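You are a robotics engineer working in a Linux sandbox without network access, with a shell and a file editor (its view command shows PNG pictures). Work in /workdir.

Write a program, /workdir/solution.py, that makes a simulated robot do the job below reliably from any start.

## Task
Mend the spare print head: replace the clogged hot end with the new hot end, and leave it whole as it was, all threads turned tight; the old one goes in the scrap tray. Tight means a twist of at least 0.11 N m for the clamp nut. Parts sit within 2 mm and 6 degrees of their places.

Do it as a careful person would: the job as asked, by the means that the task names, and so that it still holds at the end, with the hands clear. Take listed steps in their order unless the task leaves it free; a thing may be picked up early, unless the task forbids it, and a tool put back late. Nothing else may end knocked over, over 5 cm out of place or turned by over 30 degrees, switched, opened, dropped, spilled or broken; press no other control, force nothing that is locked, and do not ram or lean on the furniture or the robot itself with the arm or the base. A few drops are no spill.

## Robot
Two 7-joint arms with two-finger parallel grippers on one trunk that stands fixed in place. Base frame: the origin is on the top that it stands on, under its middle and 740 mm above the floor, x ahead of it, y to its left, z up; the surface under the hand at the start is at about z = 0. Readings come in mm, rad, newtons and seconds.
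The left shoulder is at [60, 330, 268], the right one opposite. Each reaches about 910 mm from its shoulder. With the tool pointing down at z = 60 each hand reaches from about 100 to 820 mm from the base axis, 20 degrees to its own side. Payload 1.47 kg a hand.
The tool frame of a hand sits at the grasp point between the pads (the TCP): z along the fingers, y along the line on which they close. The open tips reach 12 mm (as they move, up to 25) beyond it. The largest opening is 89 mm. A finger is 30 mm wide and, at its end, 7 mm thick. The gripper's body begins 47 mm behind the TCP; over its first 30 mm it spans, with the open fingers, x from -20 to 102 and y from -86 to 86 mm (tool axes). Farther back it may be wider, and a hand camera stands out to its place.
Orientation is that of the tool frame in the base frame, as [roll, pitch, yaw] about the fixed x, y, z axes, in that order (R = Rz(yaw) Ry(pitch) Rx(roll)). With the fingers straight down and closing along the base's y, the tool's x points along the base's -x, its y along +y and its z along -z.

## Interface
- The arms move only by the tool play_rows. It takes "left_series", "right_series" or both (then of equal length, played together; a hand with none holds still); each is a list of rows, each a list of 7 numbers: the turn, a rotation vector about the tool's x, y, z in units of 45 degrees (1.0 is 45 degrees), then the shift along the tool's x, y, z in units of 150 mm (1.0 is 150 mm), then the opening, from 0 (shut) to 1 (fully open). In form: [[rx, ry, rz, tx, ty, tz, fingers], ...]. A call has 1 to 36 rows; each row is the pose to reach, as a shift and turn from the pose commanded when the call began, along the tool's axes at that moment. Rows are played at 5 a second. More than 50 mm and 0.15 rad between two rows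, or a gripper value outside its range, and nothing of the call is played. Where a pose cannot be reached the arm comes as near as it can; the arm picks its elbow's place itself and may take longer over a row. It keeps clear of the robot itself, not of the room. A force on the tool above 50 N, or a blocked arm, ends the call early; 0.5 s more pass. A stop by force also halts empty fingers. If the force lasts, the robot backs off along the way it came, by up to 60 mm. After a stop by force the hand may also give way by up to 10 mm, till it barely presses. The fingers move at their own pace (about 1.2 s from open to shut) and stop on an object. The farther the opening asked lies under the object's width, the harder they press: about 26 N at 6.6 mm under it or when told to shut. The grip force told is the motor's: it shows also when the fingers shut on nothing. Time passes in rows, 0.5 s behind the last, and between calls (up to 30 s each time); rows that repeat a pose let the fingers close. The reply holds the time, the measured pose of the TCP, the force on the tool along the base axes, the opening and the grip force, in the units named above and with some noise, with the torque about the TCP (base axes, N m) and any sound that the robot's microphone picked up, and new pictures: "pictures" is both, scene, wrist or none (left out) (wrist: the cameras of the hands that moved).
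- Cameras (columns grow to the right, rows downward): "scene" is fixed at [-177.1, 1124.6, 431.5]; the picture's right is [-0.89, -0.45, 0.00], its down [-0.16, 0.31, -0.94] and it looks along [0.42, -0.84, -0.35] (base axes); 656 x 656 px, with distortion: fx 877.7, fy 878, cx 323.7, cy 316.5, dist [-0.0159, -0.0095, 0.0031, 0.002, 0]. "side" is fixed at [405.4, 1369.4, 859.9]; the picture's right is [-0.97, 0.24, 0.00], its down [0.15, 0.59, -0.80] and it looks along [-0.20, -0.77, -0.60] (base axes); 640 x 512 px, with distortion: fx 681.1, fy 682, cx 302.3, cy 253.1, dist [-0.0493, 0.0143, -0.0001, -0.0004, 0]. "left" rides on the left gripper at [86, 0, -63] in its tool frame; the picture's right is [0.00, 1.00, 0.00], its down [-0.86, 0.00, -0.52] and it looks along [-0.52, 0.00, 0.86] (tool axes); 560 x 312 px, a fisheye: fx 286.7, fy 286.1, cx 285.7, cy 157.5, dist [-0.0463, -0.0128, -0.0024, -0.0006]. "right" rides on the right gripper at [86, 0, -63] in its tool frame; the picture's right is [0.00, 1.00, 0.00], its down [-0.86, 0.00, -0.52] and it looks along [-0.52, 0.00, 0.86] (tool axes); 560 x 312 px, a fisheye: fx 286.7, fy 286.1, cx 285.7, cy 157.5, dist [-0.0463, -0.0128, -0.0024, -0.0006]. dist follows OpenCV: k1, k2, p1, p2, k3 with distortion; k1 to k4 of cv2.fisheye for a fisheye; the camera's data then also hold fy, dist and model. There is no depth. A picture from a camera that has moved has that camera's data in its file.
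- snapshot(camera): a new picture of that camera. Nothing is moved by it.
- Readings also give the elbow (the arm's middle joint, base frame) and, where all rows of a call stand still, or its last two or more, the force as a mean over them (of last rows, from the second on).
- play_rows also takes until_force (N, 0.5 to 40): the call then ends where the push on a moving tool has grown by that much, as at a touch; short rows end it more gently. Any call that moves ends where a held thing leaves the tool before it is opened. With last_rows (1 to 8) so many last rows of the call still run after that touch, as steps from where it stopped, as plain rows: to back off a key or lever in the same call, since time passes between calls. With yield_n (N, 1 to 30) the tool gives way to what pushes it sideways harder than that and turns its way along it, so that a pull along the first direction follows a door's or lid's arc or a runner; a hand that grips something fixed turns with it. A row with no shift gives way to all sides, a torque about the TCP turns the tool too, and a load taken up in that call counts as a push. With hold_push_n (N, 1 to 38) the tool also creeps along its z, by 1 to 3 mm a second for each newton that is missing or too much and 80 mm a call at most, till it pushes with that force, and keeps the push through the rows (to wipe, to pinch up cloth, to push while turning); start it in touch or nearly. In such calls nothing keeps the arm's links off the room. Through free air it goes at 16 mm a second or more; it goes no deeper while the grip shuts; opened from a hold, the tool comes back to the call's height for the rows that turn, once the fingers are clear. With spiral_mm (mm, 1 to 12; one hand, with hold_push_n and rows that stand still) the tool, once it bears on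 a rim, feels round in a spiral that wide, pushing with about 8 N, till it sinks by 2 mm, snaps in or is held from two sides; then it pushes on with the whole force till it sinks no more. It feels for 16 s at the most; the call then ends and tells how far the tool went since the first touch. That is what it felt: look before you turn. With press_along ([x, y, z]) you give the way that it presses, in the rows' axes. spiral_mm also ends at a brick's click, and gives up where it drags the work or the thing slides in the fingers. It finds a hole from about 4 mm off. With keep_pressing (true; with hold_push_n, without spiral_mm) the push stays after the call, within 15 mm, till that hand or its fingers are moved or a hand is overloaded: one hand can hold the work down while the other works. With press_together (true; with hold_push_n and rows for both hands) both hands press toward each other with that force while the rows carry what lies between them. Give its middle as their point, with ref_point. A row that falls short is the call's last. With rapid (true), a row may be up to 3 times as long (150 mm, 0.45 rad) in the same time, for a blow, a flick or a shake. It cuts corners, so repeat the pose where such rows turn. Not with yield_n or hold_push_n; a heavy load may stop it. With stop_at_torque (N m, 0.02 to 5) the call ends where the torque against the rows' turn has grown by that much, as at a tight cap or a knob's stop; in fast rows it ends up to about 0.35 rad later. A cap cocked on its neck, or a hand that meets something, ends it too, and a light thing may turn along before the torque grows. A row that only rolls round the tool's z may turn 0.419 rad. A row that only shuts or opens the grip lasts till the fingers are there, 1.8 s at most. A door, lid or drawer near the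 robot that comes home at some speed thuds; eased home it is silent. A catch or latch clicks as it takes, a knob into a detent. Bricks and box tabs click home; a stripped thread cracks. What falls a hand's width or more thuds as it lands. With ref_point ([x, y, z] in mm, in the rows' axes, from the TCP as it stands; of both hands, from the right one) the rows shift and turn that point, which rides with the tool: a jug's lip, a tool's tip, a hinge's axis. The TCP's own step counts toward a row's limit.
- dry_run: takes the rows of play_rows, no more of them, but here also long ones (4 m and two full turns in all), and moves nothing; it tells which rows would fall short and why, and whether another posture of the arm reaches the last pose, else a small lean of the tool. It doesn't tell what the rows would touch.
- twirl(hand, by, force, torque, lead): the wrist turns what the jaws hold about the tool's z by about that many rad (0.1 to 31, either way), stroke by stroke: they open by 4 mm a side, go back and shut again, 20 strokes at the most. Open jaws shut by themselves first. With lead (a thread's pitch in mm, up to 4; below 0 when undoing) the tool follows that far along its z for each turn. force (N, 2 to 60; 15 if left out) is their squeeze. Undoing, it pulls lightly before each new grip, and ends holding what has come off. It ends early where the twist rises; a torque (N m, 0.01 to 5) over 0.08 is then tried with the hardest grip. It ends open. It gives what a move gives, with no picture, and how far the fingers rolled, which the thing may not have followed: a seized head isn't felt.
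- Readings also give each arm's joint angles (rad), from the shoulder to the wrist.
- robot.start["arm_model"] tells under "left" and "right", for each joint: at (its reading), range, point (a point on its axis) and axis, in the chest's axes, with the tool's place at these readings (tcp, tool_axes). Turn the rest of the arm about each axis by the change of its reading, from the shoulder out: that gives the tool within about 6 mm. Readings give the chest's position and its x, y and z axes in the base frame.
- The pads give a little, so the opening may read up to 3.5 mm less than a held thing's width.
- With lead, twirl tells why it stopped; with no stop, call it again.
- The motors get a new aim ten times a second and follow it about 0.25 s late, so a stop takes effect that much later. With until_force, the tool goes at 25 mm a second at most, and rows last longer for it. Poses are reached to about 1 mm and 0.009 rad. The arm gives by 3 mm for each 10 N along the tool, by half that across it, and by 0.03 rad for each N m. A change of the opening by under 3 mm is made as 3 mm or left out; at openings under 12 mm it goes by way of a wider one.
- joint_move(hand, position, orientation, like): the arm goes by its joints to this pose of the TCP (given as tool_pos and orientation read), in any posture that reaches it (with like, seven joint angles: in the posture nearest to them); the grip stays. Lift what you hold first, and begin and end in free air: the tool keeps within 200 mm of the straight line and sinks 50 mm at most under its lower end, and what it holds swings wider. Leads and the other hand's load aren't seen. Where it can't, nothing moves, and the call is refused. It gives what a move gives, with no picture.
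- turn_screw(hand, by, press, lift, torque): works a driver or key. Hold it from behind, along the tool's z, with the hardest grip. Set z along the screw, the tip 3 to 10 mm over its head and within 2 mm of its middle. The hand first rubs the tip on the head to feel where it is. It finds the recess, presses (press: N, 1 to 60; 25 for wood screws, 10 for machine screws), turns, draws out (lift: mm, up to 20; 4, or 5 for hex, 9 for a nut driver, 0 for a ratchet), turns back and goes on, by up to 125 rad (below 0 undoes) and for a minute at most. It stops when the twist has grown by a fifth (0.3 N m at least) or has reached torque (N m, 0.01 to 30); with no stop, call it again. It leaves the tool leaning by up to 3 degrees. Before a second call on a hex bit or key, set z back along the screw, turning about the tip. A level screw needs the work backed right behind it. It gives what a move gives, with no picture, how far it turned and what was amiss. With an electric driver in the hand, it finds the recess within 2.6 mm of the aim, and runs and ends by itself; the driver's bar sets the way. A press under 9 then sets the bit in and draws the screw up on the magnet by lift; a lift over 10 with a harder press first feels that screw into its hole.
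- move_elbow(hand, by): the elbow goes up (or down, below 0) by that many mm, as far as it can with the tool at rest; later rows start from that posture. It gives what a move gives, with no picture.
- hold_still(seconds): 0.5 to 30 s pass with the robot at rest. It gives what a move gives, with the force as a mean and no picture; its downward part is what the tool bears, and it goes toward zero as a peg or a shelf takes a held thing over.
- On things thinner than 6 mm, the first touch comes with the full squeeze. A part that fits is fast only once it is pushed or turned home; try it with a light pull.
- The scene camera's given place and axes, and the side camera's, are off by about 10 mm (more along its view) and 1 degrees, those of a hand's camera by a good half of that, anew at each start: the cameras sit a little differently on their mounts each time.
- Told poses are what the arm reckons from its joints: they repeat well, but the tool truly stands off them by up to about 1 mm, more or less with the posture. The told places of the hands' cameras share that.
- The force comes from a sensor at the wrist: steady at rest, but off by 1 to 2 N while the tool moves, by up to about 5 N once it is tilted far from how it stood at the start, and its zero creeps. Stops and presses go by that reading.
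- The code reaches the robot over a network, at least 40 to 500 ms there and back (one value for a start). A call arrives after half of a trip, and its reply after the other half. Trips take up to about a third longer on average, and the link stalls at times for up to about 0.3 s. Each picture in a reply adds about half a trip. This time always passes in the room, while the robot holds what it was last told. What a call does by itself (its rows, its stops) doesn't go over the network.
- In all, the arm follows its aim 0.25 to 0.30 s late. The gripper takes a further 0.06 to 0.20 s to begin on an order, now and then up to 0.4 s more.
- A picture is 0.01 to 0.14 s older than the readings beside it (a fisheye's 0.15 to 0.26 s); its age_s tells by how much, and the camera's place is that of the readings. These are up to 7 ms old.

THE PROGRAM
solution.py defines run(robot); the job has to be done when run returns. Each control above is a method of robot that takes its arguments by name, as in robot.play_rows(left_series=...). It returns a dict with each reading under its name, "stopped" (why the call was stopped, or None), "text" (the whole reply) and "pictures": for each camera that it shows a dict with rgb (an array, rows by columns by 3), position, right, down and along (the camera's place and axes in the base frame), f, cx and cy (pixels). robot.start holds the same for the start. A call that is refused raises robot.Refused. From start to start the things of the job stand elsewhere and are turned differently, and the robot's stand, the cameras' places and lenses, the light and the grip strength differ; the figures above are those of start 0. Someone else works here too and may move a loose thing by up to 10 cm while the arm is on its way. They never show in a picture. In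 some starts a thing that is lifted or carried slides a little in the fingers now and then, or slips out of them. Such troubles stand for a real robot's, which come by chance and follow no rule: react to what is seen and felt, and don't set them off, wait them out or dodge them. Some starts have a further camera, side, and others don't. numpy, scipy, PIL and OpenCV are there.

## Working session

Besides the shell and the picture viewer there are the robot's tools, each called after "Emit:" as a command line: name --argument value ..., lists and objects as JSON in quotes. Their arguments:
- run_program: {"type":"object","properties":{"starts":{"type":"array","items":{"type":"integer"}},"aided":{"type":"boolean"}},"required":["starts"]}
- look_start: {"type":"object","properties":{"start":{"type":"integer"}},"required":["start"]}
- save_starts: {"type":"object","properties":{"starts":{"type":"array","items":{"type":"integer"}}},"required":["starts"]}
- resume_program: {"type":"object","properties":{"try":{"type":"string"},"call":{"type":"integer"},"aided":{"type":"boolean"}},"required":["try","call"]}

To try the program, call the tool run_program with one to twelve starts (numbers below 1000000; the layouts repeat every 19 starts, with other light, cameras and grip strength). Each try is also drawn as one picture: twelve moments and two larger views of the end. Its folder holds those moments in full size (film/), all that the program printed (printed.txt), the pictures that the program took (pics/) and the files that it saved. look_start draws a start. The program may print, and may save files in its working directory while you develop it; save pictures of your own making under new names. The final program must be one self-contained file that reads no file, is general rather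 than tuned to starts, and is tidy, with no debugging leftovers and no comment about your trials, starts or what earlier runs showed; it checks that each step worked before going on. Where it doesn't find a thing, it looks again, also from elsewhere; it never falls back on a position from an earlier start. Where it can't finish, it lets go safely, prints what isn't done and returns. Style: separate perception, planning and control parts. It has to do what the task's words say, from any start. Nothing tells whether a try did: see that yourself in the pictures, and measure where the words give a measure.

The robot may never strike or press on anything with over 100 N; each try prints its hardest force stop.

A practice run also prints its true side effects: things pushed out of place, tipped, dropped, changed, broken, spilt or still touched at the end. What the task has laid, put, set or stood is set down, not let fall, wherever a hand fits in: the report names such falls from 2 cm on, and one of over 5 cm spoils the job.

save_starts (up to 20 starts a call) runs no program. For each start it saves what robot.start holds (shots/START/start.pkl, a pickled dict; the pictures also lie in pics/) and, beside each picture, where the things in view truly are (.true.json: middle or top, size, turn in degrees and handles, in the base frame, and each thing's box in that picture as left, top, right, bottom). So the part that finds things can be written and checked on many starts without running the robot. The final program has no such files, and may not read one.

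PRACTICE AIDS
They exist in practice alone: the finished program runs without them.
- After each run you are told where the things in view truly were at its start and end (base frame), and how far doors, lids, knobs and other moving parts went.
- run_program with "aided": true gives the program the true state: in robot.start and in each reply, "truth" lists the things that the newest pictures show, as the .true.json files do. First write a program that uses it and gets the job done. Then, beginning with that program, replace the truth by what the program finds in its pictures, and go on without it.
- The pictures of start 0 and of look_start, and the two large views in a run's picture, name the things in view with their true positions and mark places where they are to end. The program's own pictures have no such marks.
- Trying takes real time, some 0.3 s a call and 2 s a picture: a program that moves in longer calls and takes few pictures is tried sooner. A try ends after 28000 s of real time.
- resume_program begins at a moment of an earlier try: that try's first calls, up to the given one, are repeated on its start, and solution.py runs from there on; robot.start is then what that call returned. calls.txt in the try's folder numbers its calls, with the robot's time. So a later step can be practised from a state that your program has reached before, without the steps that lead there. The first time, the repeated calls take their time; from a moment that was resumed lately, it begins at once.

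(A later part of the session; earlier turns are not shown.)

```bash
cd /workdir && grep -n "" runs/016_start9/log.txt | awk -F: '$1>=60 && $1<=175' | cut -c1-230; cat dev/lib.py
```

```text
60:  #105 t187 p21 [253.2, 156.7, 97.8] yaw 69 w 21.1 F [6.2, 2.4, -0.4] Mz 0.00 q [1.3, -0.6, -0.6, 2.9, -0.5, 0.8, 2.3] left joints allow a turn about the tool's z of: [5.934, -1.92]
61:  #106 t190 p3 [253.3, 156.7, 97.7] yaw 69 w 30.7 F [0.2, 0.0, -0.5] Mz -0.01 q [1.3, -0.6, -0.6, 2.9, -0.5, 0.8, 2.3] left joints allow a turn about the tool's z of: [5.934, -1.92]
62:  shut_on clamp_nut -> True 
63:   #107 t192 p3 [253.3, 156.7, 97.7] yaw 69 w 21.1 F [0.2, 0.0, -0.2] Mz -0.01 q [1.3, -0.6, -0.6, 2.9, -0.5, 0.8, 2.3] left joints allow a turn about the tool's z of: [5.934, -1.92]
64:  #108 t193 p26 {'until': 4}[253.3, 156.6, 97.8] yaw 69 w 21.1 F [1.9, 3.0, -0.1] Mz -0.01 q [1.3, -0.6, -0.6, 2.9, -0.5, 0.8, 2.3] left joints allow a turn about the tool's z of: [5.934, -1.92] stopped in row 3 (left hand): th
65:  #109 t195 p3 [252.2, 155.7, 97.8] yaw 69 w 30.7 F [0.0, 0.2, -0.2] Mz 0.00 q [1.3, -0.6, -0.6, 2.9, -0.5, 0.8, 2.3] left joints allow a turn about the tool's z of: [5.934, -1.92]
66:  #110 t196 p3 [252.0, 155.4, 97.6] yaw 69 w 30.7 F [-0.1, 0.2, -0.4] Mz 0.00 q [1.3, -0.6, -0.6, 2.9, -0.5, 0.8, 2.3] left joints allow a turn about the tool's z of: [5.934, -1.92]
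67:  #111 t199 p9 [252.4, 155.2, 97.6] yaw -80 w 30.7 F [0.3, 0.2, -0.5] Mz -0.01 q [1.7, -0.9, -1.1, 2.9, -0.9, 1.1, 0.0] left joints allow a turn about the tool's z of: [3.316, -4.538]
68:  shut_on clamp_nut -> True 
69:   #112 t201 p3 [253.2, 155.5, 97.5] yaw -80 w 21.1 F [2.5, 0.9, -0.4] Mz 0.00 q [1.7, -0.9, -1.1, 2.9, -0.9, 1.1, 0.0] left joints allow a turn about the tool's z of: [3.316, -4.538]
70:  #113 t206 p21 [253.2, 156.7, 98.0] yaw 69 w 21.1 F [5.9, 5.5, -0.4] Mz 0.00 q [1.3, -0.6, -0.6, 2.9, -0.5, 0.8, 2.3] left joints allow a turn about the tool's z of: [5.934, -1.92]
71:  #114 t208 p3 [253.3, 156.7, 98.0] yaw 69 w 30.7 F [0.1, -0.1, -0.5] Mz 0.00 q [1.3, -0.6, -0.6, 2.9, -0.5, 0.8, 2.3] left joints allow a turn about the tool's z of: [5.934, -1.92]
72:  shut_on clamp_nut -> True 
73:   #115 t209 p3 [253.3, 156.7, 98.0] yaw 69 w 21.1 F [0.1, -0.1, -0.5] Mz 0.00 q [1.3, -0.6, -0.6, 2.9, -0.5, 0.8, 2.3] left joints allow a turn about the tool's z of: [5.934, -1.92]
74:  #116 t210 p26 {'until': 4}[253.2, 156.6, 98.0] yaw 69 w 21.1 F [0.0, 3.7, 1.2] Mz 0.01 q [1.3, -0.6, -0.6, 2.9, -0.5, 0.8, 2.3] left joints allow a turn about the tool's z of: [5.934, -1.92] stopped in row 2 (left hand): the 
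75:  #117 t212 p3 [252.2, 154.8, 98.0] yaw 69 w 30.7 F [0.1, -0.1, -0.2] Mz -0.01 q [1.3, -0.6, -0.6, 2.9, -0.5, 0.8, 2.3] left joints allow a turn about the tool's z of: [5.934, -1.92]
76:  #118 t213 p3 [252.2, 154.8, 98.0] yaw 69 w 30.7 F [0.0, -0.2, -0.4] Mz 0.00 q [1.3, -0.6, -0.6, 2.9, -0.5, 0.8, 2.3] left joints allow a turn about the tool's z of: [5.934, -1.92]
77:  #119 t216 p9 [252.1, 154.4, 97.5] yaw -80 w 30.7 F [0.2, 0.0, -0.2] Mz 0.00 q [1.7, -0.9, -1.1, 2.9, -0.9, 1.1, 0.0] left joints allow a turn about the tool's z of: [3.316, -4.538]
78:  shut_on clamp_nut -> True 
79:   #120 t218 p3 [253.5, 154.7, 97.7] yaw -80 w 20.9 F [3.7, 0.8, -0.2] Mz 0.01 q [1.7, -0.9, -1.1, 2.9, -0.9, 1.1, 0.0] left joints allow a turn about the tool's z of: [3.316, -4.538]
80:  #121 t223 p21 [253.6, 157.3, 97.8] yaw 69 w 20.9 F [9.5, 8.3, -0.1] Mz 0.01 q [1.3, -0.6, -0.6, 2.9, -0.5, 0.8, 2.3] left joints allow a turn about the tool's z of: [5.934, -1.92]
81:  #122 t225 p3 [253.6, 157.3, 97.8] yaw 69 w 30.7 F [0.3, -0.3, -0.2] Mz 0.00 q [1.3, -0.6, -0.6, 2.9, -0.5, 0.8, 2.3] left joints allow a turn about the tool's z of: [5.934, -1.92]
82:  shut_on clamp_nut -> True 
83:   #123 t227 p3 [253.6, 157.3, 97.8] yaw 69 w 20.9 F [0.3, -0.3, -0.1] Mz -0.01 q [1.3, -0.6, -0.6, 2.9, -0.5, 0.8, 2.3] left joints allow a turn about the tool's z of: [5.934, -1.92]
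84:  #124 t228 p26 {'until': 4}[253.6, 157.3, 97.8] yaw 69 w 20.9 F [0.5, -0.4, -0.1] Mz -0.02 q [1.3, -0.6, -0.6, 2.9, -0.5, 0.8, 2.3] left joints allow a turn about the tool's z of: [5.934, -1.92] stopped in row 2 (left hand): t
85:  #125 t230 p3 [253.6, 157.3, 97.8] yaw 69 w 30.7 F [0.1, -0.3, -0.3] Mz -0.01 q [1.3, -0.6, -0.6, 2.9, -0.5, 0.8, 2.3] left joints allow a turn about the tool's z of: [5.934, -1.92]
86:  #126 t231 p3 [253.7, 156.0, 97.9] yaw 69 w 30.7 F [0.1, -0.1, -0.4] Mz 0.00 q [1.3, -0.6, -0.6, 2.9, -0.5, 0.8, 2.3] left joints allow a turn about the tool's z of: [5.934, -1.92]
87:  #127 t234 p9 [253.6, 156.1, 97.5] yaw -80 w 30.7 F [0.0, 0.0, -0.3] Mz -0.01 q [1.7, -0.9, -1.1, 2.9, -0.9, 1.1, 0.0] left joints allow a turn about the tool's z of: [3.316, -4.538]
88:  shut_on clamp_nut -> True 
89:   #128 t235 p3 [253.3, 156.1, 97.5] yaw -80 w 21.1 F [-1.6, -0.5, 0.0] Mz -0.02 q [1.7, -0.9, -1.1, 2.9, -0.9, 1.1, 0.0] left joints allow a turn about the tool's z of: [3.316, -4.538]
90:  #129 t240 p21 [253.3, 156.3, 98.0] yaw 69 w 21.1 F [0.2, -0.6, -2.0] Mz 0.02 q [1.2, -0.6, -0.6, 2.9, -0.5, 0.8, 2.3] left joints allow a turn about the tool's z of: [5.934, -1.92]
91:  #130 t242 p3 [253.2, 156.3, 98.9] yaw 69 w 30.7 F [-0.1, -0.2, -0.5] Mz 0.00 q [1.2, -0.6, -0.6, 2.9, -0.5, 0.8, 2.3] left joints allow a turn about the tool's z of: [5.934, -1.92]
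92:  #131 t243 p3 [253.1, 156.4, 97.9] yaw 69 w 30.7 F [0.0, -0.1, -0.3] Mz 0.00 q [1.2, -0.6, -0.6, 2.9, -0.5, 0.8, 2.3] left joints allow a turn about the tool's z of: [5.934, -1.92]
93:  #132 t246 p9 [253.2, 156.5, 97.8] yaw -80 w 30.7 F [0.1, 0.1, -0.1] Mz 0.00 q [1.7, -0.9, -1.1, 2.9, -0.9, 1.1, 0.0] left joints allow a turn about the tool's z of: [3.316, -4.538]
94:  shut_on clamp_nut -> True 
95:   #133 t248 p3 [253.0, 156.5, 97.8] yaw -80 w 20.9 F [-0.6, -0.3, 0.2] Mz -0.02 q [1.7, -0.9, -1.1, 2.9, -0.9, 1.1, 0.0] left joints allow a turn about the tool's z of: [3.316, -4.538]
96:  #134 t253 p21 [252.9, 155.8, 98.3] yaw 69 w 20.9 F [0.8, -4.8, -3.2] Mz 0.00 q [1.3, -0.6, -0.6, 2.9, -0.5, 0.8, 2.3] left joints allow a turn about the tool's z of: [5.934, -1.92]
97:  #135 t256 p3 [253.0, 155.8, 97.1] yaw 69 w 31.2 F [-0.1, 0.0, -0.1] Mz 0.01 q [1.3, -0.6, -0.6, 2.9, -0.5, 0.8, 2.3] left joints allow a turn about the tool's z of: [5.934, -1.92]
98:  #136 t257 p3 [253.1, 156.9, 98.2] yaw 69 w 31.2 F [0.0, -0.3, -0.1] Mz 0.01 q [1.3, -0.6, -0.6, 2.9, -0.5, 0.8, 2.3] left joints allow a turn about the tool's z of: [5.934, -1.92]
99:  #137 t260 p9 [253.4, 156.8, 97.6] yaw -80 w 31.2 F [0.1, -0.1, -0.2] Mz 0.00 q [1.7, -0.9, -1.1, 2.9, -0.9, 1.1, 0.0] left joints allow a turn about the tool's z of: [3.316, -4.538]
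100:  shut_on clamp_nut -> True 
101:   #138 t262 p3 [253.0, 156.7, 97.5] yaw -80 w 20.9 F [-1.5, -0.5, -0.3] Mz 0.01 q [1.7, -0.9, -1.1, 2.9, -0.9, 1.1, 0.0] left joints allow a turn about the tool's z of: [3.316, -4.538]
102:  #139 t267 p21 [252.9, 155.8, 98.0] yaw 69 w 20.9 F [0.1, -4.1, -0.3] Mz -0.01 q [1.2, -0.6, -0.6, 2.9, -0.5, 0.8, 2.3] left joints allow a turn about the tool's z of: [5.934, -1.92]
103:  #140 t269 p3 [252.9, 155.8, 97.9] yaw 69 w 30.7 F [0.0, 0.0, -0.3] Mz 0.00 q [1.2, -0.6, -0.6, 2.9, -0.5, 0.8, 2.3] left joints allow a turn about the tool's z of: [5.934, -1.92]
104:  shut_on clamp_nut -> True 
105:   #141 t271 p3 [252.9, 155.8, 97.9] yaw 69 w 20.9 F [0.2, 0.0, -0.1] Mz -0.01 q [1.2, -0.6, -0.6, 2.9, -0.5, 0.8, 2.3] left joints allow a turn about the tool's z of: [5.934, -1.92]
106:  #142 t272 p26 {'until': 4}[252.9, 155.8, 97.9] yaw 69 w 20.9 F [0.1, -0.4, -0.3] Mz -0.01 q [1.2, -0.6, -0.6, 2.9, -0.5, 0.8, 2.3] left joints allow a turn about the tool's z of: [5.934, -1.92] stopped in row 2 (left hand): 
107:  #143 t274 p3 [253.0, 156.7, 98.0] yaw 69 w 30.7 F [0.1, -0.1, -0.6] Mz 0.00 q [1.2, -0.6, -0.6, 2.9, -0.5, 0.8, 2.3] left joints allow a turn about the tool's z of: [5.934, -1.92]
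108:  #144 t275 p3 [252.9, 156.9, 97.8] yaw 69 w 30.7 F [0.0, 0.0, -0.3] Mz 0.00 q [1.2, -0.6, -0.6, 2.9, -0.5, 0.8, 2.3] left joints allow a turn about the tool's z of: [5.934, -1.92]
109:  #145 t277 p9 [252.8, 157.3, 97.0] yaw -80 w 30.7 F [0.0, -0.1, -0.1] Mz 0.01 q [1.7, -0.9, -1.0, 2.9, -0.9, 1.1, 0.0] left joints allow a turn about the tool's z of: [3.316, -4.538]
110:  shut_on clamp_nut -> True 
111:   #146 t279 p3 [252.9, 157.4, 97.0] yaw -80 w 21.1 F [0.4, 0.3, 0.0] Mz -0.01 q [1.7, -0.9, -1.0, 2.9, -0.9, 1.1, 0.0] left joints allow a turn about the tool's z of: [3.316, -4.538]
112:  #147 t284 p21 [252.8, 155.1, 97.3] yaw 69 w 21.1 F [0.5, -7.9, -4.9] Mz -0.01 q [1.2, -0.6, -0.6, 2.9, -0.5, 0.8, 2.3] left joints allow a turn about the tool's z of: [5.934, -1.92]
113:  #148 t286 p3 [252.8, 155.0, 97.3] yaw 69 w 30.7 F [0.3, 0.3, 0.0] Mz 0.00 q [1.2, -0.6, -0.6, 2.9, -0.5, 0.8, 2.3] left joints allow a turn about the tool's z of: [5.934, -1.92]
114:  #149 t288 p3 [253.2, 157.5, 97.4] yaw 69 w 30.7 F [0.2, 0.0, -0.5] Mz 0.00 q [1.2, -0.6, -0.6, 2.9, -0.5, 0.8, 2.3] left joints allow a turn about the tool's z of: [5.934, -1.92]
115:  #150 t290 p9 [253.1, 157.2, 97.4] yaw -80 w 30.7 F [0.3, -0.1, 0.1] Mz 0.01 q [1.7, -0.9, -1.0, 2.9, -0.9, 1.1, 0.0] left joints allow a turn about the tool's z of: [3.316, -4.538]
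116:  shut_on clamp_nut -> True 
117:   #151 t292 p3 [253.0, 157.2, 97.3] yaw -80 w 20.9 F [0.0, 0.1, 0.0] Mz 0.00 q [1.7, -0.9, -1.0, 2.9, -0.9, 1.1, 0.0] left joints allow a turn about the tool's z of: [3.316, -4.538]
118:  #152 t297 p21 [252.8, 155.0, 97.6] yaw 69 w 20.9 F [0.5, -7.7, -2.6] Mz 0.02 q [1.2, -0.6, -0.6, 2.9, -0.4, 0.8, 2.3] left joints allow a turn about the tool's z of: [5.934, -1.92]
119:  #153 t299 p3 [252.8, 155.0, 97.6] yaw 69 w 30.7 F [0.1, -0.2, -0.3] Mz 0.01 q [1.2, -0.6, -0.6, 2.9, -0.4, 0.8, 2.3] left joints allow a turn about the tool's z of: [5.934, -1.92]
120:  #154 t300 p3 [252.8, 157.1, 97.5] yaw 69 w 30.7 F [0.1, -0.2, -0.3] Mz 0.01 q [1.2, -0.6, -0.6, 2.9, -0.4, 0.8, 2.3] left joints allow a turn about the tool's z of: [5.934, -1.92]
121:  #155 t303 p9 [252.7, 157.2, 97.3] yaw -80 w 30.7 F [0.0, 0.1, -0.3] Mz 0.01 q [1.7, -0.9, -1.0, 2.9, -0.9, 1.1, -0.0] left joints allow a turn about the tool's z of: [3.316, -4.538]
122:  shut_on clamp_nut -> True 
123:   #156 t305 p3 [252.7, 157.3, 97.2] yaw -80 w 21.1 F [0.4, 0.5, -0.4] Mz 0.00 q [1.7, -0.9, -1.0, 2.9, -0.9, 1.1, -0.0] left joints allow a turn about the tool's z of: [3.316, -4.538]
124:  #157 t310 p21 [252.6, 155.1, 97.7] yaw 69 w 20.9 F [-0.9, -7.7, -1.5] Mz -0.01 q [1.2, -0.6, -0.6, 2.9, -0.4, 0.8, 2.3] left joints allow a turn about the tool's z of: [5.934, -1.92]
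125:  #158 t312 p3 [252.6, 155.1, 97.6] yaw 69 w 30.7 F [0.2, -0.1, -0.2] Mz 0.01 q [1.2, -0.6, -0.6, 2.9, -0.4, 0.8, 2.3] left joints allow a turn about the tool's z of: [5.934, -1.92]
126:  #159 t313 p3 [252.9, 157.1, 97.6] yaw 69 w 30.7 F [0.0, -0.1, -0.3] Mz 0.00 q [1.2, -0.6, -0.6, 2.9, -0.4, 0.8, 2.3] left joints allow a turn about the tool's z of: [5.934, -1.92]
127:  #160 t316 p9 [253.0, 156.9, 97.3] yaw -80 w 30.7 F [0.0, -0.2, 0.0] Mz 0.01 q [1.6, -0.9, -1.0, 2.9, -0.9, 1.0, -0.0] left joints allow a turn about the tool's z of: [3.316, -4.538]
128:  shut_on clamp_nut -> True 
129:   #161 t318 p3 [253.0, 156.9, 97.2] yaw -80 w 21.1 F [-0.2, 0.0, -0.2] Mz 0.00 q [1.6, -0.9, -1.0, 2.9, -0.9, 1.0, -0.0] left joints allow a turn about the tool's z of: [3.316, -4.538]
130:  #162 t323 p21 [252.8, 155.4, 97.7] yaw 69 w 21.1 F [-1.0, -6.8, -0.8] Mz 0.00 q [1.2, -0.6, -0.6, 2.9, -0.4, 0.8, 2.3] left joints allow a turn about the tool's z of: [5.934, -1.92]
131:  #163 t325 p3 [252.8, 155.4, 97.6] yaw 69 w 30.5 F [0.2, 0.1, 0.0] Mz 0.00 q [1.2, -0.6, -0.5, 2.9, -0.4, 0.8, 2.3] left joints allow a turn about the tool's z of: [5.934, -1.92]
132:  shut_on clamp_nut -> True 
133:   #164 t327 p3 [252.8, 155.4, 97.6] yaw 69 w 21.1 F [0.0, 0.0, 0.1] Mz 0.00 q [1.2, -0.6, -0.6, 2.9, -0.4, 0.8, 2.3] left joints allow a turn about the tool's z of: [5.934, -1.92]
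134:  #165 t328 p26 {'until': 4}[252.8, 155.4, 97.5] yaw 69 w 21.1 F [-0.5, -3.5, -0.1] Mz 0.00 q [1.2, -0.6, -0.6, 2.9, -0.4, 0.8, 2.2] left joints allow a turn about the tool's z of: [5.934, -1.92] stopped in row 2 (left hand): 
135:  #166 t330 p3 [253.0, 156.4, 97.4] yaw 69 w 30.5 F [0.1, 0.0, -0.3] Mz 0.01 q [1.2, -0.6, -0.5, 2.9, -0.4, 0.8, 2.3] left joints allow a turn about the tool's z of: [5.934, -1.92]
136:  #167 t331 p3 [253.4, 157.7, 97.4] yaw 69 w 30.5 F [0.2, -0.2, -0.4] Mz 0.01 q [1.2, -0.6, -0.5, 2.9, -0.4, 0.8, 2.2] left joints allow a turn about the tool's z of: [5.934, -1.92]
137:  #168 t333 p9 [253.6, 158.0, 97.3] yaw -80 w 30.5 F [-0.2, -0.1, -0.2] Mz 0.01 q [1.6, -0.9, -1.0, 2.9, -0.9, 1.0, -0.0] left joints allow a turn about the tool's z of: [3.316, -4.538]
138:  shut_on clamp_nut -> True 
139:   #169 t335 p3 [253.0, 157.9, 97.2] yaw -80 w 20.9 F [-2.5, -1.0, 0.0] Mz 0.01 q [1.6, -0.9, -1.0, 2.9, -0.9, 1.0, -0.0] left joints allow a turn about the tool's z of: [3.316, -4.538]
140:  #170 t340 p21 [252.4, 154.4, 97.6] yaw 69 w 20.9 F [-2.4, -14.5, -3.8] Mz 0.02 q [1.2, -0.6, -0.5, 2.9, -0.4, 0.8, 2.2] left joints allow a turn about the tool's z of: [5.934, -1.92]
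141:  #171 t342 p3 [252.4, 154.4, 97.6] yaw 69 w 30.7 F [0.1, -0.2, -0.1] Mz 0.01 q [1.2, -0.6, -0.5, 2.9, -0.4, 0.8, 2.2] left joints allow a turn about the tool's z of: [5.934, -1.92]
142:  #172 t343 p3 [252.7, 157.3, 97.4] yaw 69 w 30.7 F [-0.1, -0.4, -0.2] Mz 0.01 q [1.2, -0.6, -0.5, 2.9, -0.4, 0.8, 2.2] left joints allow a turn about the tool's z of: [5.934, -1.92]
143:  #173 t346 p9 [252.9, 157.4, 97.4] yaw -80 w 30.7 F [0.1, 0.0, -0.2] Mz 0.01 q [1.6, -0.9, -1.0, 2.9, -0.9, 1.0, -0.0] left joints allow a turn about the tool's z of: [3.316, -4.538]
144:  shut_on clamp_nut -> True 
145:   #174 t348 p3 [252.7, 157.5, 97.3] yaw -80 w 21.1 F [-0.3, -0.3, -0.2] Mz 0.00 q [1.6, -0.9, -1.0, 2.9, -0.9, 1.0, -0.0] left joints allow a turn about the tool's z of: [3.316, -4.538]
146:  #175 t353 p21 [252.6, 154.7, 98.0] yaw 69 w 21.1 F [-3.7, -11.1, -0.6] Mz 0.03 q [1.2, -0.6, -0.5, 2.9, -0.4, 0.8, 2.2] left joints allow a turn about the tool's z of: [5.934, -1.92]
147:  #176 t355 p3 [252.7, 154.7, 98.0] yaw 69 w 30.7 F [0.4, -0.1, -0.3] Mz 0.01 q [1.2, -0.6, -0.5, 2.9, -0.4, 0.8, 2.2] left joints allow a turn about the tool's z of: [5.934, -1.92]
148:  shut_on clamp_nut -> True 
149:   #177 t357 p3 [252.6, 154.7, 98.0] yaw 69 w 21.1 F [0.2, -0.3, -0.1] Mz 0.01 q [1.2, -0.6, -0.5, 2.9, -0.4, 0.8, 2.2] left joints allow a turn about the tool's z of: [5.934, -1.92]
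150:  #178 t358 p26 {'until': 4}[252.6, 154.8, 98.0] yaw 69 w 21.1 F [-0.1, -0.5, -0.2] Mz 0.01 q [1.2, -0.6, -0.5, 2.9, -0.4, 0.8, 2.2] left joints allow a turn about the tool's z of: [5.934, -1.92] stopped in row 2 (left hand): 
151:  #179 t360 p3 [252.6, 154.7, 98.0] yaw 69 w 30.7 F [0.1, -0.2, -0.2] Mz 0.01 q [1.2, -0.6, -0.5, 2.9, -0.4, 0.8, 2.2] left joints allow a turn about the tool's z of: [5.934, -1.92]
152:  #180 t361 p3 [252.7, 155.9, 97.8] yaw 69 w 30.7 F [0.4, 0.1, -0.3] Mz 0.01 q [1.2, -0.6, -0.5, 2.9, -0.4, 0.8, 2.2] left joints allow a turn about the tool's z of: [5.934, -1.92]
153:  #181 t363 p9 [252.9, 156.4, 97.4] yaw -80 w 30.7 F [0.2, -0.2, -0.2] Mz 0.00 q [1.6, -0.9, -1.0, 2.9, -0.9, 1.0, -0.0] left joints allow a turn about the tool's z of: [3.316, -4.538]
154:  shut_on clamp_nut -> True 
155:   #182 t365 p3 [253.1, 156.3, 97.2] yaw -80 w 20.9 F [1.3, 0.4, 0.0] Mz -0.01 q [1.6, -0.9, -1.0, 2.9, -0.9, 1.0, -0.0] left joints allow a turn about the tool's z of: [3.316, -4.538]
156:  #183 t371 p21 [253.2, 155.9, 97.7] yaw 69 w 20.9 F [1.5, -1.1, -3.3] Mz 0.03 q [1.2, -0.6, -0.5, 2.9, -0.4, 0.8, 2.2] left joints allow a turn about the tool's z of: [5.934, -1.92]
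157:  #184 t373 p3 [253.1, 156.0, 98.9] yaw 69 w 30.5 F [0.1, -0.2, -0.1] Mz 0.01 q [1.2, -0.6, -0.5, 2.9, -0.4, 0.8, 2.2] left joints allow a turn about the tool's z of: [5.934, -1.92]
158:  #185 t375 p3 [253.0, 156.1, 98.1] yaw 69 w 30.5 F [0.4, -0.2, 0.1] Mz 0.01 q [1.2, -0.6, -0.5, 2.9, -0.4, 0.8, 2.2] left joints allow a turn about the tool's z of: [5.934, -1.92]
159:  #186 t377 p9 [252.9, 156.2, 97.0] yaw -80 w 30.7 F [0.3, -0.4, 0.1] Mz 0.01 q [1.6, -0.9, -1.0, 2.9, -0.9, 1.0, -0.0] left joints allow a turn about the tool's z of: [3.316, -4.538]
160:  shut_on clamp_nut -> True 
161:   #187 t379 p3 [253.1, 156.3, 97.0] yaw -80 w 20.9 F [1.0, -0.1, -0.2] Mz 0.00 q [1.6, -0.9, -1.0, 2.9, -0.9, 1.0, -0.0] left joints allow a turn about the tool's z of: [3.316, -4.538]
162:  #188 t384 p21 [253.0, 155.7, 98.3] yaw 69 w 20.9 F [0.1, -0.2, -0.2] Mz 0.01 q [1.2, -0.6, -0.5, 2.9, -0.4, 0.8, 2.2] left joints allow a turn about the tool's z of: [5.934, -1.92]
163:  #189 t386 p3 [252.8, 155.9, 98.5] yaw 69 w 30.5 F [-0.3, -0.2, -0.4] Mz 0.01 q [1.2, -0.6, -0.5, 2.9, -0.4, 0.8, 2.2] left joints allow a turn about the tool's z of: [5.934, -1.92]
164:  shut_on clamp_nut -> True 
165:   #190 t388 p3 [252.9, 155.9, 98.5] yaw 69 w 20.9 F [0.0, -0.1, -0.2] Mz 0.01 q [1.2, -0.6, -0.5, 2.9, -0.4, 0.8, 2.2] left joints allow a turn about the tool's z of: [5.934, -1.92]
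166:  #191 t393 p26 {'until': 4}[253.1, 156.3, 110.4] yaw 69 w 20.9 F [0.3, -0.1, -0.3] Mz 0.01 q [1.2, -0.6, -0.5, 2.9, -0.4, 0.8, 2.2] left joints allow a turn about the tool's z of: [5.934, -1.92]
167:  #192 t395 p4 [253.1, 155.8, 139.9] yaw 69 w 20.9 F [-0.1, -0.3, -0.3] Mz 0.01 q [1.2, -0.7, -0.5, 2.9, -0.4, 1.0, 2.2] left joints allow a turn about the tool's z of: [6.109, -1.92]
168: park clamp_nut -> True 
169:  carry_over clamp_nut [240] -> [(320.00 90.00 0.00 | 0.0 0.0 90.0),pic18] 
170:   travel [240] [] -> 26 q [1.32, -0.3, -0.57, 2.58, -0.22, 0.84, 2.49]
171:   measure_held pic18 -> True [-1.0, 0.05, 2.86, -0.02, 0.93, 0.03] sup 0.62
172:  set_down clamp_nut (320.00 90.00 0.00 | 0.0 0.0 90.0) -> True 
173:   lower (320.06 90.42 35.65 | -180.0 -0.9 90.0) 5 2 -> -0.65 
174:    #196 t407 p6 {'until': 6}[319.8, 90.9, 40.5] yaw 90 w 20.9 F [0.0, -0.2, -0.4] Mz 0.02 q [1.3, 0.0, -0.6, 2.7, 0.0, 0.5, 2.3] left joints allow a turn about the tool's z of: [5.236, -0.698]
175:    #197 t409 p3 [319.7, 89.6, 40.6] yaw 90 w 20.9 F [-0.1, -0.3, -0.3] Mz 0.01 q [1.3, 0.0, -0.6, 2.7, -0.0, 0.5, 2.3] left joints allow a turn about the tool's z of: [5.236, -0.698]
import sys, pickle, time, glob, json, os
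_src='/workdir/src/'
for _f in sorted(glob.glob(_src+'[a-e]*.py')): exec(compile(open(_f).read(),_f,'exec'))
np.set_printoptions(precision=2,suppress=True,linewidth=200)
def tool_of(r,s): return pose(r[s+'_tool_pos'],Rotation.from_euler('xyz',r[s+'_orientation']).as_matrix())
def start_pics(st):
    out=[]
    for s in ('left','right'):
        T=tool_of(st,s); out.append(Picture(Camera(st['pictures'][s],T),st['pictures'][s]['rgb'],T,88.7))
    return out
def sheet(ims,n,name='a'):
    ims=list(ims)
    while len(ims)%n: ims.append(ims[0]*0)
    cv2.imwrite(f'/workdir/v/{name}.png',np.vstack([np.hstack(ims[k:k+n]) for k in range(0,len(ims),n)]))
def bgr(p,g=0.8): return (255*(np.clip(p.rgb if hasattr(p,'rgb') else p,0,255)[:,:,::-1]/255.)**g).astype(np.uint8)
def load_survey(f):
    D=pickle.load(open(f,'rb')); st=D['start']
    class Rb: start=st
    arms={s:Arm(Rb,s) for s in ('left','right')}
    b=BenchMap(np.vstack([MAST]+[a.spheres() for a in arms.values()]))
    truth={}
    for l in D['log']:
        b.add(Picture(arms[l['side']].camera,l['rgb'],l['tool'],l['width']))
        for t in l['truth'] or []: truth[(t['name'],tuple(t.get('centre',t.get('top'))))]=t
    return b,arms,list(truth.values()),D
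def mapim(b):
    eq=b.outline(); ins=(b.cells[...,:2]@eq[:,:2].T+eq[:,2]).max(-1)<0
    im=np.zeros(b.bare.shape+(3,),np.uint8); im[ins]=70; im[b.bare]=(0,130,0); return im
def mappx(b,p): return (int((p[1]-b.CORNER[1])/b.CELL),int((p[0]-b.CORNER[0])/b.CELL))
def overlay(model,p,T,im,f,off,col=(0,255,0)):
    C=inv(p.eye)@T; sh=model.visible_edges(inv(C)[:3,3])
    sh=sh[~fingers(round(p.opening),0).hides(p.camera.mount[:3,3],apply(inv(p.tool)@T,model.edges[sh,0]))]
    for u in p.pixels(apply(T,model.edges[sh,0])):
        x,y=((u-off+.5)*f-.5).round().astype(int)
        if 0<=x<im.shape[1]-1 and 0<=y<im.shape[0]-1: im[y:y+2,x:x+2]=col
def crop(p,P,size=160,f=3):
    u=p.pixels(np.array(P,float)); off=np.clip((u-size/2).round().astype(int),0,np.array([560,312])-size)
    return cv2.resize(bgr(p,.7)[off[1]:off[1]+size,off[0]:off[0]+size],None,fx=f,fy=f,interpolation=cv2.INTER_CUBIC),off
def old_logs():
    st=pickle.load(open('/workdir/shots/9/start.pkl','rb')); cam=Camera(st['pictures']['right'],tool_of(st,'right'))
    return cam,{k:[Picture(cam,l['pic']['rgb'],l['T'],l['width']) for l in pickle.load(open(f'/workdir/runs/00{k}_start9/log_right.pkl','rb'))] for k in (2,5,6,7,8)}
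```

```bash
cd /workdir && grep -l twirl dev/*.py; grep -n twirl dev/e*.py | cut -c1-200; grep -n -i "twirl" runs/*/printed.txt runs/*/calls.txt | cut -c1-330 | head -30
```

```text
dev/e4.py
dev/e8.py
dev/e4.py:26:        a.r = robot.twirl(hand='right', by=-6.28, lead=-0.7, force=15, torque=0.4); brief(a, 'twirl')
dev/e8.py:14:        a.r = robot.twirl(hand='right', by=1.0, lead=0.8, force=40, torque=tq); brief(a, 'twirl'); print(yawof(a.snap('n')))
runs/005_start9/printed.txt:43:twirl t 111.4 p [252.8, 155.4, 97.8] [-3.136, 0.002, 1.571] F [0.1, -0.2, 0.0] [0.04, 0.01, 0.0] w 31.9 0.0 stopped: None {'fingers rolled': -6.283, 'strokes': 4}
runs/005_start9/printed.txt:45:twirl t 148.2 p [253.1, 156.5, 98.5] [-3.133, 0.002, 1.571] F [0.2, -0.4, 0.0] [0.06, 0.02, 0.0] w 31.9 0.1 stopped: None {'fingers rolled': -6.283, 'strokes': 4}
runs/005_start9/printed.txt:47:twirl t 185.0 p [253.2, 155.4, 99.5] [-3.131, -0.002, 1.573] F [0.2, -0.3, 0.0] [0.06, 0.02, -0.01] w 31.9 0.1 stopped: None {'fingers rolled': -6.283, 'strokes': 4}
runs/005_start9/printed.txt:49:twirl t 221.6 p [253.4, 156.4, 100.2] [-3.126, 0.0, 1.573] F [0.2, -0.4, 0.1] [0.08, 0.02, 0.0] w 31.9 0.0 stopped: None {'fingers rolled': -6.283, 'strokes': 4}
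runs/005_start9/printed.txt:51:twirl t 258.0 p [253.5, 155.5, 100.5] [-3.121, -0.002, 1.574] F [0.3, -0.1, 0.0] [0.02, 0.05, -0.01] w 31.9 0.1 stopped: None {'fingers rolled': -6.283, 'strokes': 4}
runs/005_start9/printed.txt:53:twirl t 281.0 p [253.2, 156.1, 107.6] [3.127, -0.002, -1.744] F [0.2, -0.2, -0.1] [0.04, 0.02, 0.0] w 20.9 27.1 stopped: it has come off its thread and is still held {'fingers rolled': -6.109, 'strokes': 3}
runs/009_start9/printed.txt:18:twirl t 998.6 p [253.1, 155.9, 96.0] [3.14, -0.003, -0.065] F [0.6, 0.2, 0.5] [-0.04, 0.09, 0.0] w 31.9 0.1 stopped: the twist at the wrist rose to the torque asked for {'fingers rolled': 0.017, 'strokes': 2}
runs/009_start9/printed.txt:20:twirl t 1017.0 p [253.0, 155.9, 95.5] [-3.142, -0.002, -1.167] F [0.4, 0.2, 0.5] [-0.03, 0.07, -0.01] w 31.7 0.0 stopped: None {'fingers rolled': 0.995, 'strokes': 2}
runs/009_start9/printed.txt:22:twirl t 1032.0 p [252.7, 155.7, 95.1] [-3.141, -0.003, -1.386] F [0.4, 0.0, 0.5] [-0.02, 0.06, -0.01] w 31.9 0.2 stopped: None {'fingers rolled': 0.995, 'strokes': 1}
runs/005_start9/calls.txt:54:54 111.4 s twirl
runs/005_start9/calls.txt:56:56 148.2 s twirl
runs/005_start9/calls.txt:58:58 185.0 s twirl
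runs/005_start9/calls.txt:60:60 221.6 s twirl
runs/005_start9/calls.txt:62:62 258.0 s twirl
runs/005_start9/calls.txt:64:64 281.0 s twirl
runs/006_start9/calls.txt:54:54 111.4 s twirl
runs/006_start9/calls.txt:56:56 148.2 s twirl
runs/006_start9/calls.txt:58:58 185.0 s twirl
runs/006_start9/calls.txt:60:60 221.6 s twirl
runs/006_start9/calls.txt:62:62 258.0 s twirl
runs/006_start9/calls.txt:64:64 281.0 s twirl
runs/007_start9/calls.txt:54:54 111.4 s twirl
runs/007_start9/calls.txt:56:56 148.2 s twirl
runs/007_start9/calls.txt:58:58 185.0 s twirl
runs/007_start9/calls.txt:60:60 221.6 s twirl
runs/007_start9/calls.txt:62:62 258.0 s twirl
runs/007_start9/calls.txt:64:64 281.0 s twirl
runs/008_start9/calls.txt:54:54 111.4 s twirl
runs/008_start9/calls.txt:56:56 148.2 s twirl
runs/008_start9/calls.txt:58:58 185.0 s twirl
```

```bash
cd /workdir && grep -n "" runs/016_start9/log.txt | awk -F: '$1>=176' | sed 's/left joints allow a turn about the tool.s z of: \[[^]]*\]//; s/ q \[[^]]*\]//' | cut -c1-190 | head -150
```

```text
176:    #198 t410 p3 [321.2, 91.1, 40.6] yaw 90 w 20.9 F [0.0, -0.3, -0.1] Mz 0.01 
177:    #199 t414 p14 {'until': 3.5}[321.4, 89.9, 35.0] yaw 90 w 20.9 F [-0.1, 0.5, 2.6] Mz 0.01 
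178:   #200 t415 p3 [320.3, 90.8, 34.0] yaw 90 w 30.7 F [0.1, -0.5, -0.2] Mz 0.01 
179:   #201 t417 p8 [320.9, 91.0, 78.8] yaw 90 w 30.7 F [0.0, -0.2, 0.0] Mz 0.01 
180:  spot pic19  -> S (320.95 90.81 0.00 | 0.0 0.0 90.3) sup 0.74
181:shift_part fan_shroud  -> None 
182: pick fan_shroud -> None 
183:  #204 t421 p5 [320.8, 91.2, 140.3] yaw 90 w 30.7 F [0.0, -0.2, -0.4] Mz 0.01 
184:  #205 t422 p3 [320.8, 91.2, 140.2] yaw 90 w 58.8 F [-0.3, -0.2, -0.3] Mz 0.00 
185:  travel [[0,[(215.93 170.05 140.00 | -180.0 0.0 0.1),(215.93 170.05 68.00 | -180.0 0.0 0.1)]]] [print_head] -> 0
186:  home_in fan_shroud (-14.00 -0.00 37.00 | 180.0 0.0 0.0) -> True 
187:   sight_head pic20 -> (229.68 169.86 -0.07 | 0.0 -0.0 0.1) 
188:   #216 t439 p4 {'until': 8}[215.8, 169.7, 102.9] yaw 0 w 58.8 F [-0.1, -0.5, 0.1] Mz 0.02 
189:   #217 t440 p3 [215.8, 169.6, 102.9] yaw 0 w 58.8 F [0.0, -0.3, 0.1] Mz 0.02 
190:   #218 t441 p3 [215.8, 169.5, 102.9] yaw -0 w 58.8 F [0.2, -0.3, -0.2] Mz 0.02 
191:   sight_head pic21 -> (229.82 169.89 -0.23 | 0.0 -0.0 0.0) 
192:   #221 t445 p3 {'until': 8}[215.3, 170.8, 80.0] yaw -0 w 58.8 F [-0.1, -0.4, -0.3] Mz 0.02 
193:   #222 t446 p3 [216.1, 169.6, 80.0] yaw -0 w 58.8 F [0.0, -0.3, 0.1] Mz 0.01 
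194:   #223 t448 p3 [216.0, 169.6, 79.1] yaw 0 w 58.8 F [-0.1, -0.2, 0.0] Mz 0.01 
195:   #224 t450 p10 {'until': 5}[216.1, 169.4, 67.3] yaw 0 w 58.8 F [0.1, -0.2, -0.1] Mz 0.02 
196:  shut_on fan_shroud -> True 
197:   #225 t452 p3 [216.1, 169.3, 67.3] yaw 0 w 43.9 F [0.0, -0.2, 0.1] Mz 0.03 
198:  #226 t455 p9 {'until': 15}[215.9, 169.6, 87.4] yaw 0 w 43.9 F [-0.1, -0.3, -0.7] Mz 0.01 
199:  #227 t456 p5 [215.9, 169.3, 139.9] yaw 0 w 43.9 F [0.0, -0.2, -1.0] Mz 0.00 
200: park fan_shroud -> True 
201:  carry_over fan_shroud [240] -> [(140.00 84.00 0.00 | 0.0 0.0 90.0),pic22] 
202:   travel [240] [] -> 2
203:   measure_held pic22 -> True [0.04, 0.12, 0.84, -0.09, 0.02, 0.16] sup 0.70
204:  set_down fan_shroud (140.00 84.00 0.00 | 0.0 0.0 90.0) -> True 
205:   lower (140.14 69.94 36.15 | -179.9 -0.0 89.8) 5 2 -> -0.05 
206:    #237 t478 p6 {'until': 6}[139.8, 70.0, 41.1] yaw 90 w 43.9 F [-0.1, 0.0, -0.5] Mz 0.01 
207:    #238 t480 p3 [139.8, 70.0, 41.1] yaw 90 w 43.9 F [-0.1, -0.3, -0.5] Mz 0.02 
208:    #239 t481 p3 [141.1, 70.0, 41.1] yaw 90 w 43.9 F [-0.2, -0.3, -0.3] Mz 0.01 
209:    #240 t484 p14 {'until': 3.5}[140.4, 69.8, 36.1] yaw 90 w 43.9 F [-0.1, -0.1, 0.0] Mz 0.01  stopped in row 11 (left hand): the force on the tool changed by as much as was asked; the c
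210:   #241 t486 p3 [140.4, 69.8, 36.0] yaw 90 w 58.1 F [-0.1, -0.1, -0.1] Mz 0.01 
211:   #242 t488 p8 [140.4, 69.9, 81.0] yaw 90 w 58.1 F [0.1, -0.3, -0.4] Mz 0.01 
212:  spot pic23  -> S (140.23 84.14 0.00 | 0.0 0.0 89.8) sup 0.77
213:shift_part clogged_end  -> None 
214: pick clogged_end -> None 
215:  #245 t492 p5 [140.8, 70.2, 140.2] yaw 90 w 58.1 F [0.2, 0.1, -0.3] Mz 0.01 
216:  #246 t493 p3 [140.8, 70.2, 140.2] yaw 90 w 34.1 F [0.1, -0.1, -0.4] Mz 0.00 
217:  travel [[0,[(209.43 170.04 140.00 | -180.0 0.0 0.1),(209.43 170.04 63.50 | -180.0 0.0 0.1)]]] [print_head] -> 0
218:  home_in clogged_end (0.00 -0.00 19.50 | 180.0 0.0 0.0) -> True 
219:   sight_head pic24 -> (230.10 170.34 -0.60 | -0.0 -0.0 0.0) 
220:   #253 t503 p4 {'until': 8}[209.7, 170.3, 98.6] yaw 0 w 34.1 F [0.1, 0.0, -0.2] Mz 0.01 
221:   #254 t505 p3 [209.6, 170.6, 97.2] yaw 0 w 34.1 F [0.4, -0.3, -0.3] Mz 0.02 
222:   #255 t506 p3 [209.6, 170.4, 98.4] yaw 0 w 34.1 F [0.0, -0.2, -0.2] Mz 0.01 
223:   sight_head pic25 -> (229.91 170.45 -0.14 | -0.0 0.0 0.1) 
224:   #258 t510 p3 {'until': 8}[209.2, 170.6, 75.7] yaw 0 w 34.1 F [-0.2, -0.2, -0.4] Mz 0.01 
225:   #259 t511 p3 [209.2, 170.6, 75.7] yaw 0 w 34.1 F [0.0, -0.3, -0.3] Mz 0.02 
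226:   #260 t512 p3 [209.1, 169.5, 74.7] yaw 0 w 34.1 F [-0.2, -0.3, -0.5] Mz 0.01 
227:   #261 t515 p11 {'until': 5}[210.0, 169.9, 63.0] yaw 0 w 34.1 F [-0.2, -0.3, -0.2] Mz 0.02 
228:  shut_on clogged_end -> True 
229:   #262 t517 p3 [209.9, 169.9, 63.0] yaw 0 w 22.1 F [-0.3, 0.0, -0.2] Mz 0.02 
230:  #263 t520 p9 {'until': 15}[209.7, 170.1, 82.7] yaw 0 w 22.1 F [0.0, -0.3, -0.7] Mz 0.01 
231:  #264 t522 p5 [209.8, 170.2, 140.0] yaw 0 w 22.1 F [-0.1, -0.4, -0.7] Mz 0.00 
232: scrap clogged_end -> True 
233:  carry_over clogged_end [36] [scrap_tray] -> [(230.10 370.33 14.91 | 0.0 0.0 93.0),pic26] 
234:   travel [36] [scrap_tray] -> 0
235:   measure_held pic26 -> True [0.01, 0.5, 0.24, 6.83, -1.51, -0.54] sup 0.56
236:  spot pic26  [[,(229.46 370.42 121.44 | 6.9 -1.6 92.3)]] -> S (230.42 370.04 0.00 | 0.0 0.0 93.3) sup 0.91
237:  set_down clogged_end (230.42 370.04 14.91 | 0.0 0.0 93.3) -> True 
238:   lower (229.55 370.48 34.15 | 176.0 1.5 93.8) 5 2 -> 0.05 
239:    #275 t543 p7 {'until': 6}[229.3, 370.1, 39.6] yaw 94 w 22.1 F [-0.3, -0.4, -0.7] Mz 0.01 
240:    #276 t544 p3 [229.5, 371.4, 38.5] yaw 94 w 22.1 F [-0.1, -0.4, -0.6] Mz 0.01 
241:    #277 t546 p3 [229.5, 370.2, 39.3] yaw 94 w 22.1 F [-0.1, -0.4, -0.7] Mz 0.00 
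242:    #278 t549 p14 {'until': 3.5}[229.5, 370.2, 34.2] yaw 94 w 22.1 F [-0.2, -0.6, 0.3] Mz 0.01  stopped in row 11 (left hand): the force on the tool changed by as much as was asked; the 
243:   #279 t550 p3 [229.5, 370.2, 34.2] yaw 94 w 34.3 F [0.0, -0.8, 0.0] Mz 0.01 
244:   #280 t553 p8 [229.4, 370.3, 79.5] yaw 94 w 34.3 F [0.2, -0.6, -0.2] Mz 0.00 
245:shift_part new_end  -> None 
246: pick new_end -> None 
247:  #283 t556 p5 [229.1, 369.7, 140.2] yaw 94 w 34.3 F [0.1, -0.7, -0.4] Mz 0.00 
248:  travel [5] [new_end] -> 0
249:  home_in new_end (0.00 0.00 19.50 | 180.0 0.0 0.0) -> True 
250:   spot pic28  -> S (117.87 197.03 10.91 | 0.0 0.0 175.0) sup 0.55
251:   #292 t571 p5 {'until': 8}[117.9, 197.5, 66.0] yaw 175 w 34.3 F [-0.1, -0.3, -0.6] Mz 0.00 
252:   #293 t572 p3 [117.9, 196.5, 64.9] yaw 175 w 34.3 F [-0.1, -0.5, -0.1] Mz 0.01 
253:   #294 t574 p3 [118.1, 197.4, 64.8] yaw 175 w 34.3 F [-0.1, -0.6, -0.4] Mz 0.00 
254:   spot pic29  -> S (124.32 196.46 10.91 | 0.0 0.0 175.5) sup 0.38
255:   #297 t577 p3 {'until': 8}[123.9, 196.9, 42.4] yaw 175 w 34.3 F [-0.1, -0.4, -0.4] Mz 0.01 
256:   #298 t578 p3 [124.7, 195.6, 42.4] yaw 176 w 34.3 F [-0.2, -0.4, -0.4] Mz 0.01 
257:   #299 t580 p3 [124.7, 197.0, 42.6] yaw 175 w 34.3 F [0.0, -0.3, -0.4] Mz 0.01 
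258:   #300 t582 p10 {'until': 5}[124.2, 196.8, 30.4] yaw 175 w 34.3 F [-0.3, -0.2, -0.1] Mz 0.00 
259:  shut_on new_end -> True 
260:   #301 t584 p3 [124.1, 196.9, 30.4] yaw 175 w 22.1 F [-0.4, 0.0, 0.0] Mz 0.01 
261:  #302 t587 p9 {'until': 15}[124.5, 197.1, 50.4] yaw 175 w 22.1 F [-0.3, -0.4, -0.8] Mz -0.01 
262:  #303 t589 p6 [124.7, 197.1, 140.2] yaw 175 w 22.1 F [-0.2, -0.3, -0.7] Mz 0.00 
263: fit_hot_end new_end -> True 
264:  carry_over new_end [[0,(209.43 170.04 44.00 | 0.0 0.0 0.1)]] [print_head] -> [(209.43 170.04 44.00 | 0.0 0.0 0.1),pic30] 
265:   travel [[0,[(209.43 170.04 140.00 | -180.0 0.0 0.1),(209.43 170.04 63.50 | -180.0 0.0 0.1)]]] [print_head] -> 0
266:   measure_held pic30 -> True [7.98, 0.42, -2.06, 4.22, -4.76, -0.07] sup 0.50
267:  insert new_end (-20.50 0.00 44.00 | 0.0 0.0 0.0) -> (229.90 170.15 -0.08 | -0.0 0.0 0.0) 
268:   #313 t604 p7 [202.9, 171.0, 94.3] yaw -0 w 22.1 F [0.0, -0.1, -0.6] Mz 0.01 
269:   measure_held pic31 -> True [8.25, 0.52, -1.03, 2.37, -3.98, -0.43] sup 0.51
270:   sight_head pic31 -> (229.90 170.15 -0.08 | -0.0 0.0 0.0) 
271:   lower (202.60 170.41 64.98 | 177.6 4.0 0.4) 12 1.20 -> 0.72 
272:    #316 t608 p3 {'until': 6}[203.0, 170.4, 77.2] yaw 0 w 22.1 F [-0.2, -0.1, -0.9] Mz 0.01 
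273:    #317 t609 p3 [202.0, 170.3, 77.0] yaw 1 w 22.1 F [-0.1, -0.1, -0.9] Mz 0.00 
274:    #318 t610 p3 [202.9, 170.3, 76.7] yaw 0 w 22.1 F [-0.3, -0.1, -0.9] Mz 0.01 
275:    #319 t615 p25 {'until': 3.5}[203.4, 170.5, 65.7] yaw 0 w 22.1 F [0.1, 0.0, -0.7] Mz -0.01  stopped in row 22 (left hand): the force on the tool changed by as much as was asked; the c
276:  let_go_seated new_end -> [-0.1, -0.02, -0.06, -1.27, 0.6, 0.04] 
277:   #320 t617 p3 [202.3, 170.6, 65.6] yaw 0 w 34.3 F [-0.4, 0.0, -0.2] Mz 0.01 
278:   inspect new_end -> [-0.1, -0.02, -0.06, -1.27, 0.6, 0.04] 
279:    #321 t619 p6 [202.6, 170.9, 96.0] yaw 0 w 34.3 F [-0.3, -0.1, -0.5] Mz 0.00 
280:    sight_head pic32 -> (230.20 170.39 -0.14 | -0.0 0.0 0.1) 
281:shift_part fan_shroud  -> None 
282: pick fan_shroud -> None 
283:  #324 t622 p4 [202.8, 170.4, 140.5] yaw 0 w 34.3 F [-0.6, -0.2, 0.0] Mz 0.01 
284:  #325 t624 p3 [202.9, 170.4, 140.4] yaw 0 w 58.3 F [-0.3, -0.3, -0.1] Mz 0.00 
285:  travel [[0,[(140.18 70.14 140.00 | 180.0 0.0 89.8),(140.18 70.14 37.00 | 180.0 0.0 89.8)]]] [fan_shroud] -> 0
286:  home_in fan_shroud (-14.00 0.00 37.00 | 180.0 0.0 0.0) -> True 
287:   spot pic33  -> S (140.22 84.31 0.00 | 0.0 0.0 89.9) sup 0.83
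288:   #340 t646 p5 {'until': 8}[140.3, 70.6, 72.1] yaw 90 w 58.3 F [-0.3, -0.5, -0.1] Mz 0.01 
289:   #341 t648 p3 [140.5, 69.8, 71.9] yaw 90 w 58.3 F [-0.2, -0.5, -0.3] Mz 0.01 
290:   #342 t649 p3 [139.9, 70.4, 72.1] yaw 90 w 58.3 F [-0.2, -0.3, -0.3] Mz 0.01 
291:   spot pic34  -> S (140.02 84.22 0.00 | 0.0 0.0 89.6) sup 0.75
292:   #345 t653 p3 {'until': 8}[139.6, 70.7, 49.3] yaw 89 w 58.3 F [-0.2, -0.4, -0.3] Mz 0.02 
293:   #346 t654 p3 [139.7, 69.7, 49.4] yaw 89 w 58.3 F [-0.3, -0.4, -0.3] Mz 0.01 
294:   #347 t656 p3 [139.9, 71.1, 48.1] yaw 89 w 58.3 F [-0.3, -0.5, -0.2] Mz 0.02 
295:   #348 t658 p10 {'until': 5}[139.8, 70.4, 36.1] yaw 89 w 58.3 F [-0.3, -0.4, 0.0] Mz 0.02 
296:  shut_on fan_shroud -> True 
297:   #349 t660 p3 [140.1, 70.2, 36.1] yaw 89 w 43.9 F [0.0, -0.7, 0.1] Mz 0.02 
298:  #350 t663 p9 {'until': 15}[139.7, 69.9, 56.3] yaw 89 w 43.9 F [-0.2, -0.4, -0.7] Mz 0.01 
299:  #351 t665 p6 [140.2, 70.4, 139.5] yaw 89 w 43.9 F [-0.2, -0.4, -0.7] Mz 0.02 
300: fit_shroud fan_shroud -> True 
301:  carry_over fan_shroud [[0,(229.93 170.07 31.00 | 0.0 0.0 0.1)]] [print_head] -> [(229.93 170.07 31.00 | 0.0 0.0 0.1),pic35] 
302:   travel [[0,[(215.93 170.05 140.00 | -180.0 0.0 0.1),(215.93 170.05 68.00 | -180.0 0.0 0.1)]]] [print_head] -> 0
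303:   measure_held pic35 -> True [-1.3, 0.14, -4.35, -0.07, 2.95, 0.06] sup 0.22
304:  insert fan_shroud (0.00 0.00 31.00 | 0.0 0.0 0.0) -> (230.06 170.03 -0.09 | -0.0 0.0 0.1) 
305:   #359 t676 p7 [215.0, 170.0, 99.6] yaw 0 w 43.9 F [-0.1, -0.5, -0.8] Mz 0.02 
306:   measure_held pic36 -> True [-1.27, 0.13, -4.33, -0.12, 2.98, 0.07] sup 0.72
307:   sight_head pic36 -> (230.06 170.03 -0.09 | -0.0 0.0 0.1) 
308:   lower (215.21 169.82 71.53 | -179.9 -3.0 -0.0) 12 1.20 -> 0.07 
309:    #362 t679 p3 {'until': 6}[215.1, 170.1, 83.9] yaw 0 w 43.9 F [-0.1, -0.5, -0.7] Mz 0.02 
310:    #363 t681 p3 [215.1, 169.7, 83.4] yaw 0 w 43.9 F [-0.1, -0.7, -0.5] Mz 0.03 
311:    #364 t682 p3 [215.1, 169.7, 83.4] yaw 0 w 43.9 F [0.0, -0.8, -0.7] Mz 0.03 
312:    #365 t687 p25 {'until': 3.5}[215.9, 170.1, 71.6] yaw 0 w 43.9 F [-0.2, -0.1, -0.1] Mz 0.04  stopped in row 23 (left hand): the force on the tool changed by as much as was asked; the 
313:  let_go_seated fan_shroud -> [0.73, 0.03, 0.54, 0.49, -0.74, -0.21] 
314:   #366 t689 p3 [215.9, 170.1, 71.5] yaw 0 w 58.1 F [-0.2, -0.5, -0.4] Mz 0.03 
315:   inspect fan_shroud -> [0.73, 0.03, 0.54, 0.49, -0.74, -0.21] 
316:    #367 t691 p6 [215.5, 169.4, 101.8] yaw 0 w 58.1 F [-0.2, -0.6, -0.3] Mz 0.01 
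317:    sight_head pic37 -> (230.25 170.21 -0.23 | 0.0 0.0 0.1) 
318:shift_part clamp_nut  !! Trouble('the clamp nut is not tight')
319: pick clamp_nut -> None 
320:  #370 t694 p4 [215.1, 170.0, 140.0] yaw 0 w 58.1 F [-0.2, -0.7, -0.3] Mz 0.02 
321:  #371 t696 p3 [215.2, 170.0, 139.9] yaw 0 w 31.2 F [-0.4, -0.7, -0.4] Mz 0.02 
322:  travel [12] [clamp_nut] -> 9
323:  home_in clamp_nut (0.00 0.00 38.50 | 180.0 0.0 -90.0) -> True 
324:   spot pic38  -> S (320.73 90.66 0.00 | 0.0 0.0 90.1) sup 0.94
325:   #376 t705 p5 {'until': 8}[320.9, 90.8, 73.6] yaw 0 w 31.2 F [-0.6, -0.5, -0.3] Mz 0.01 
```

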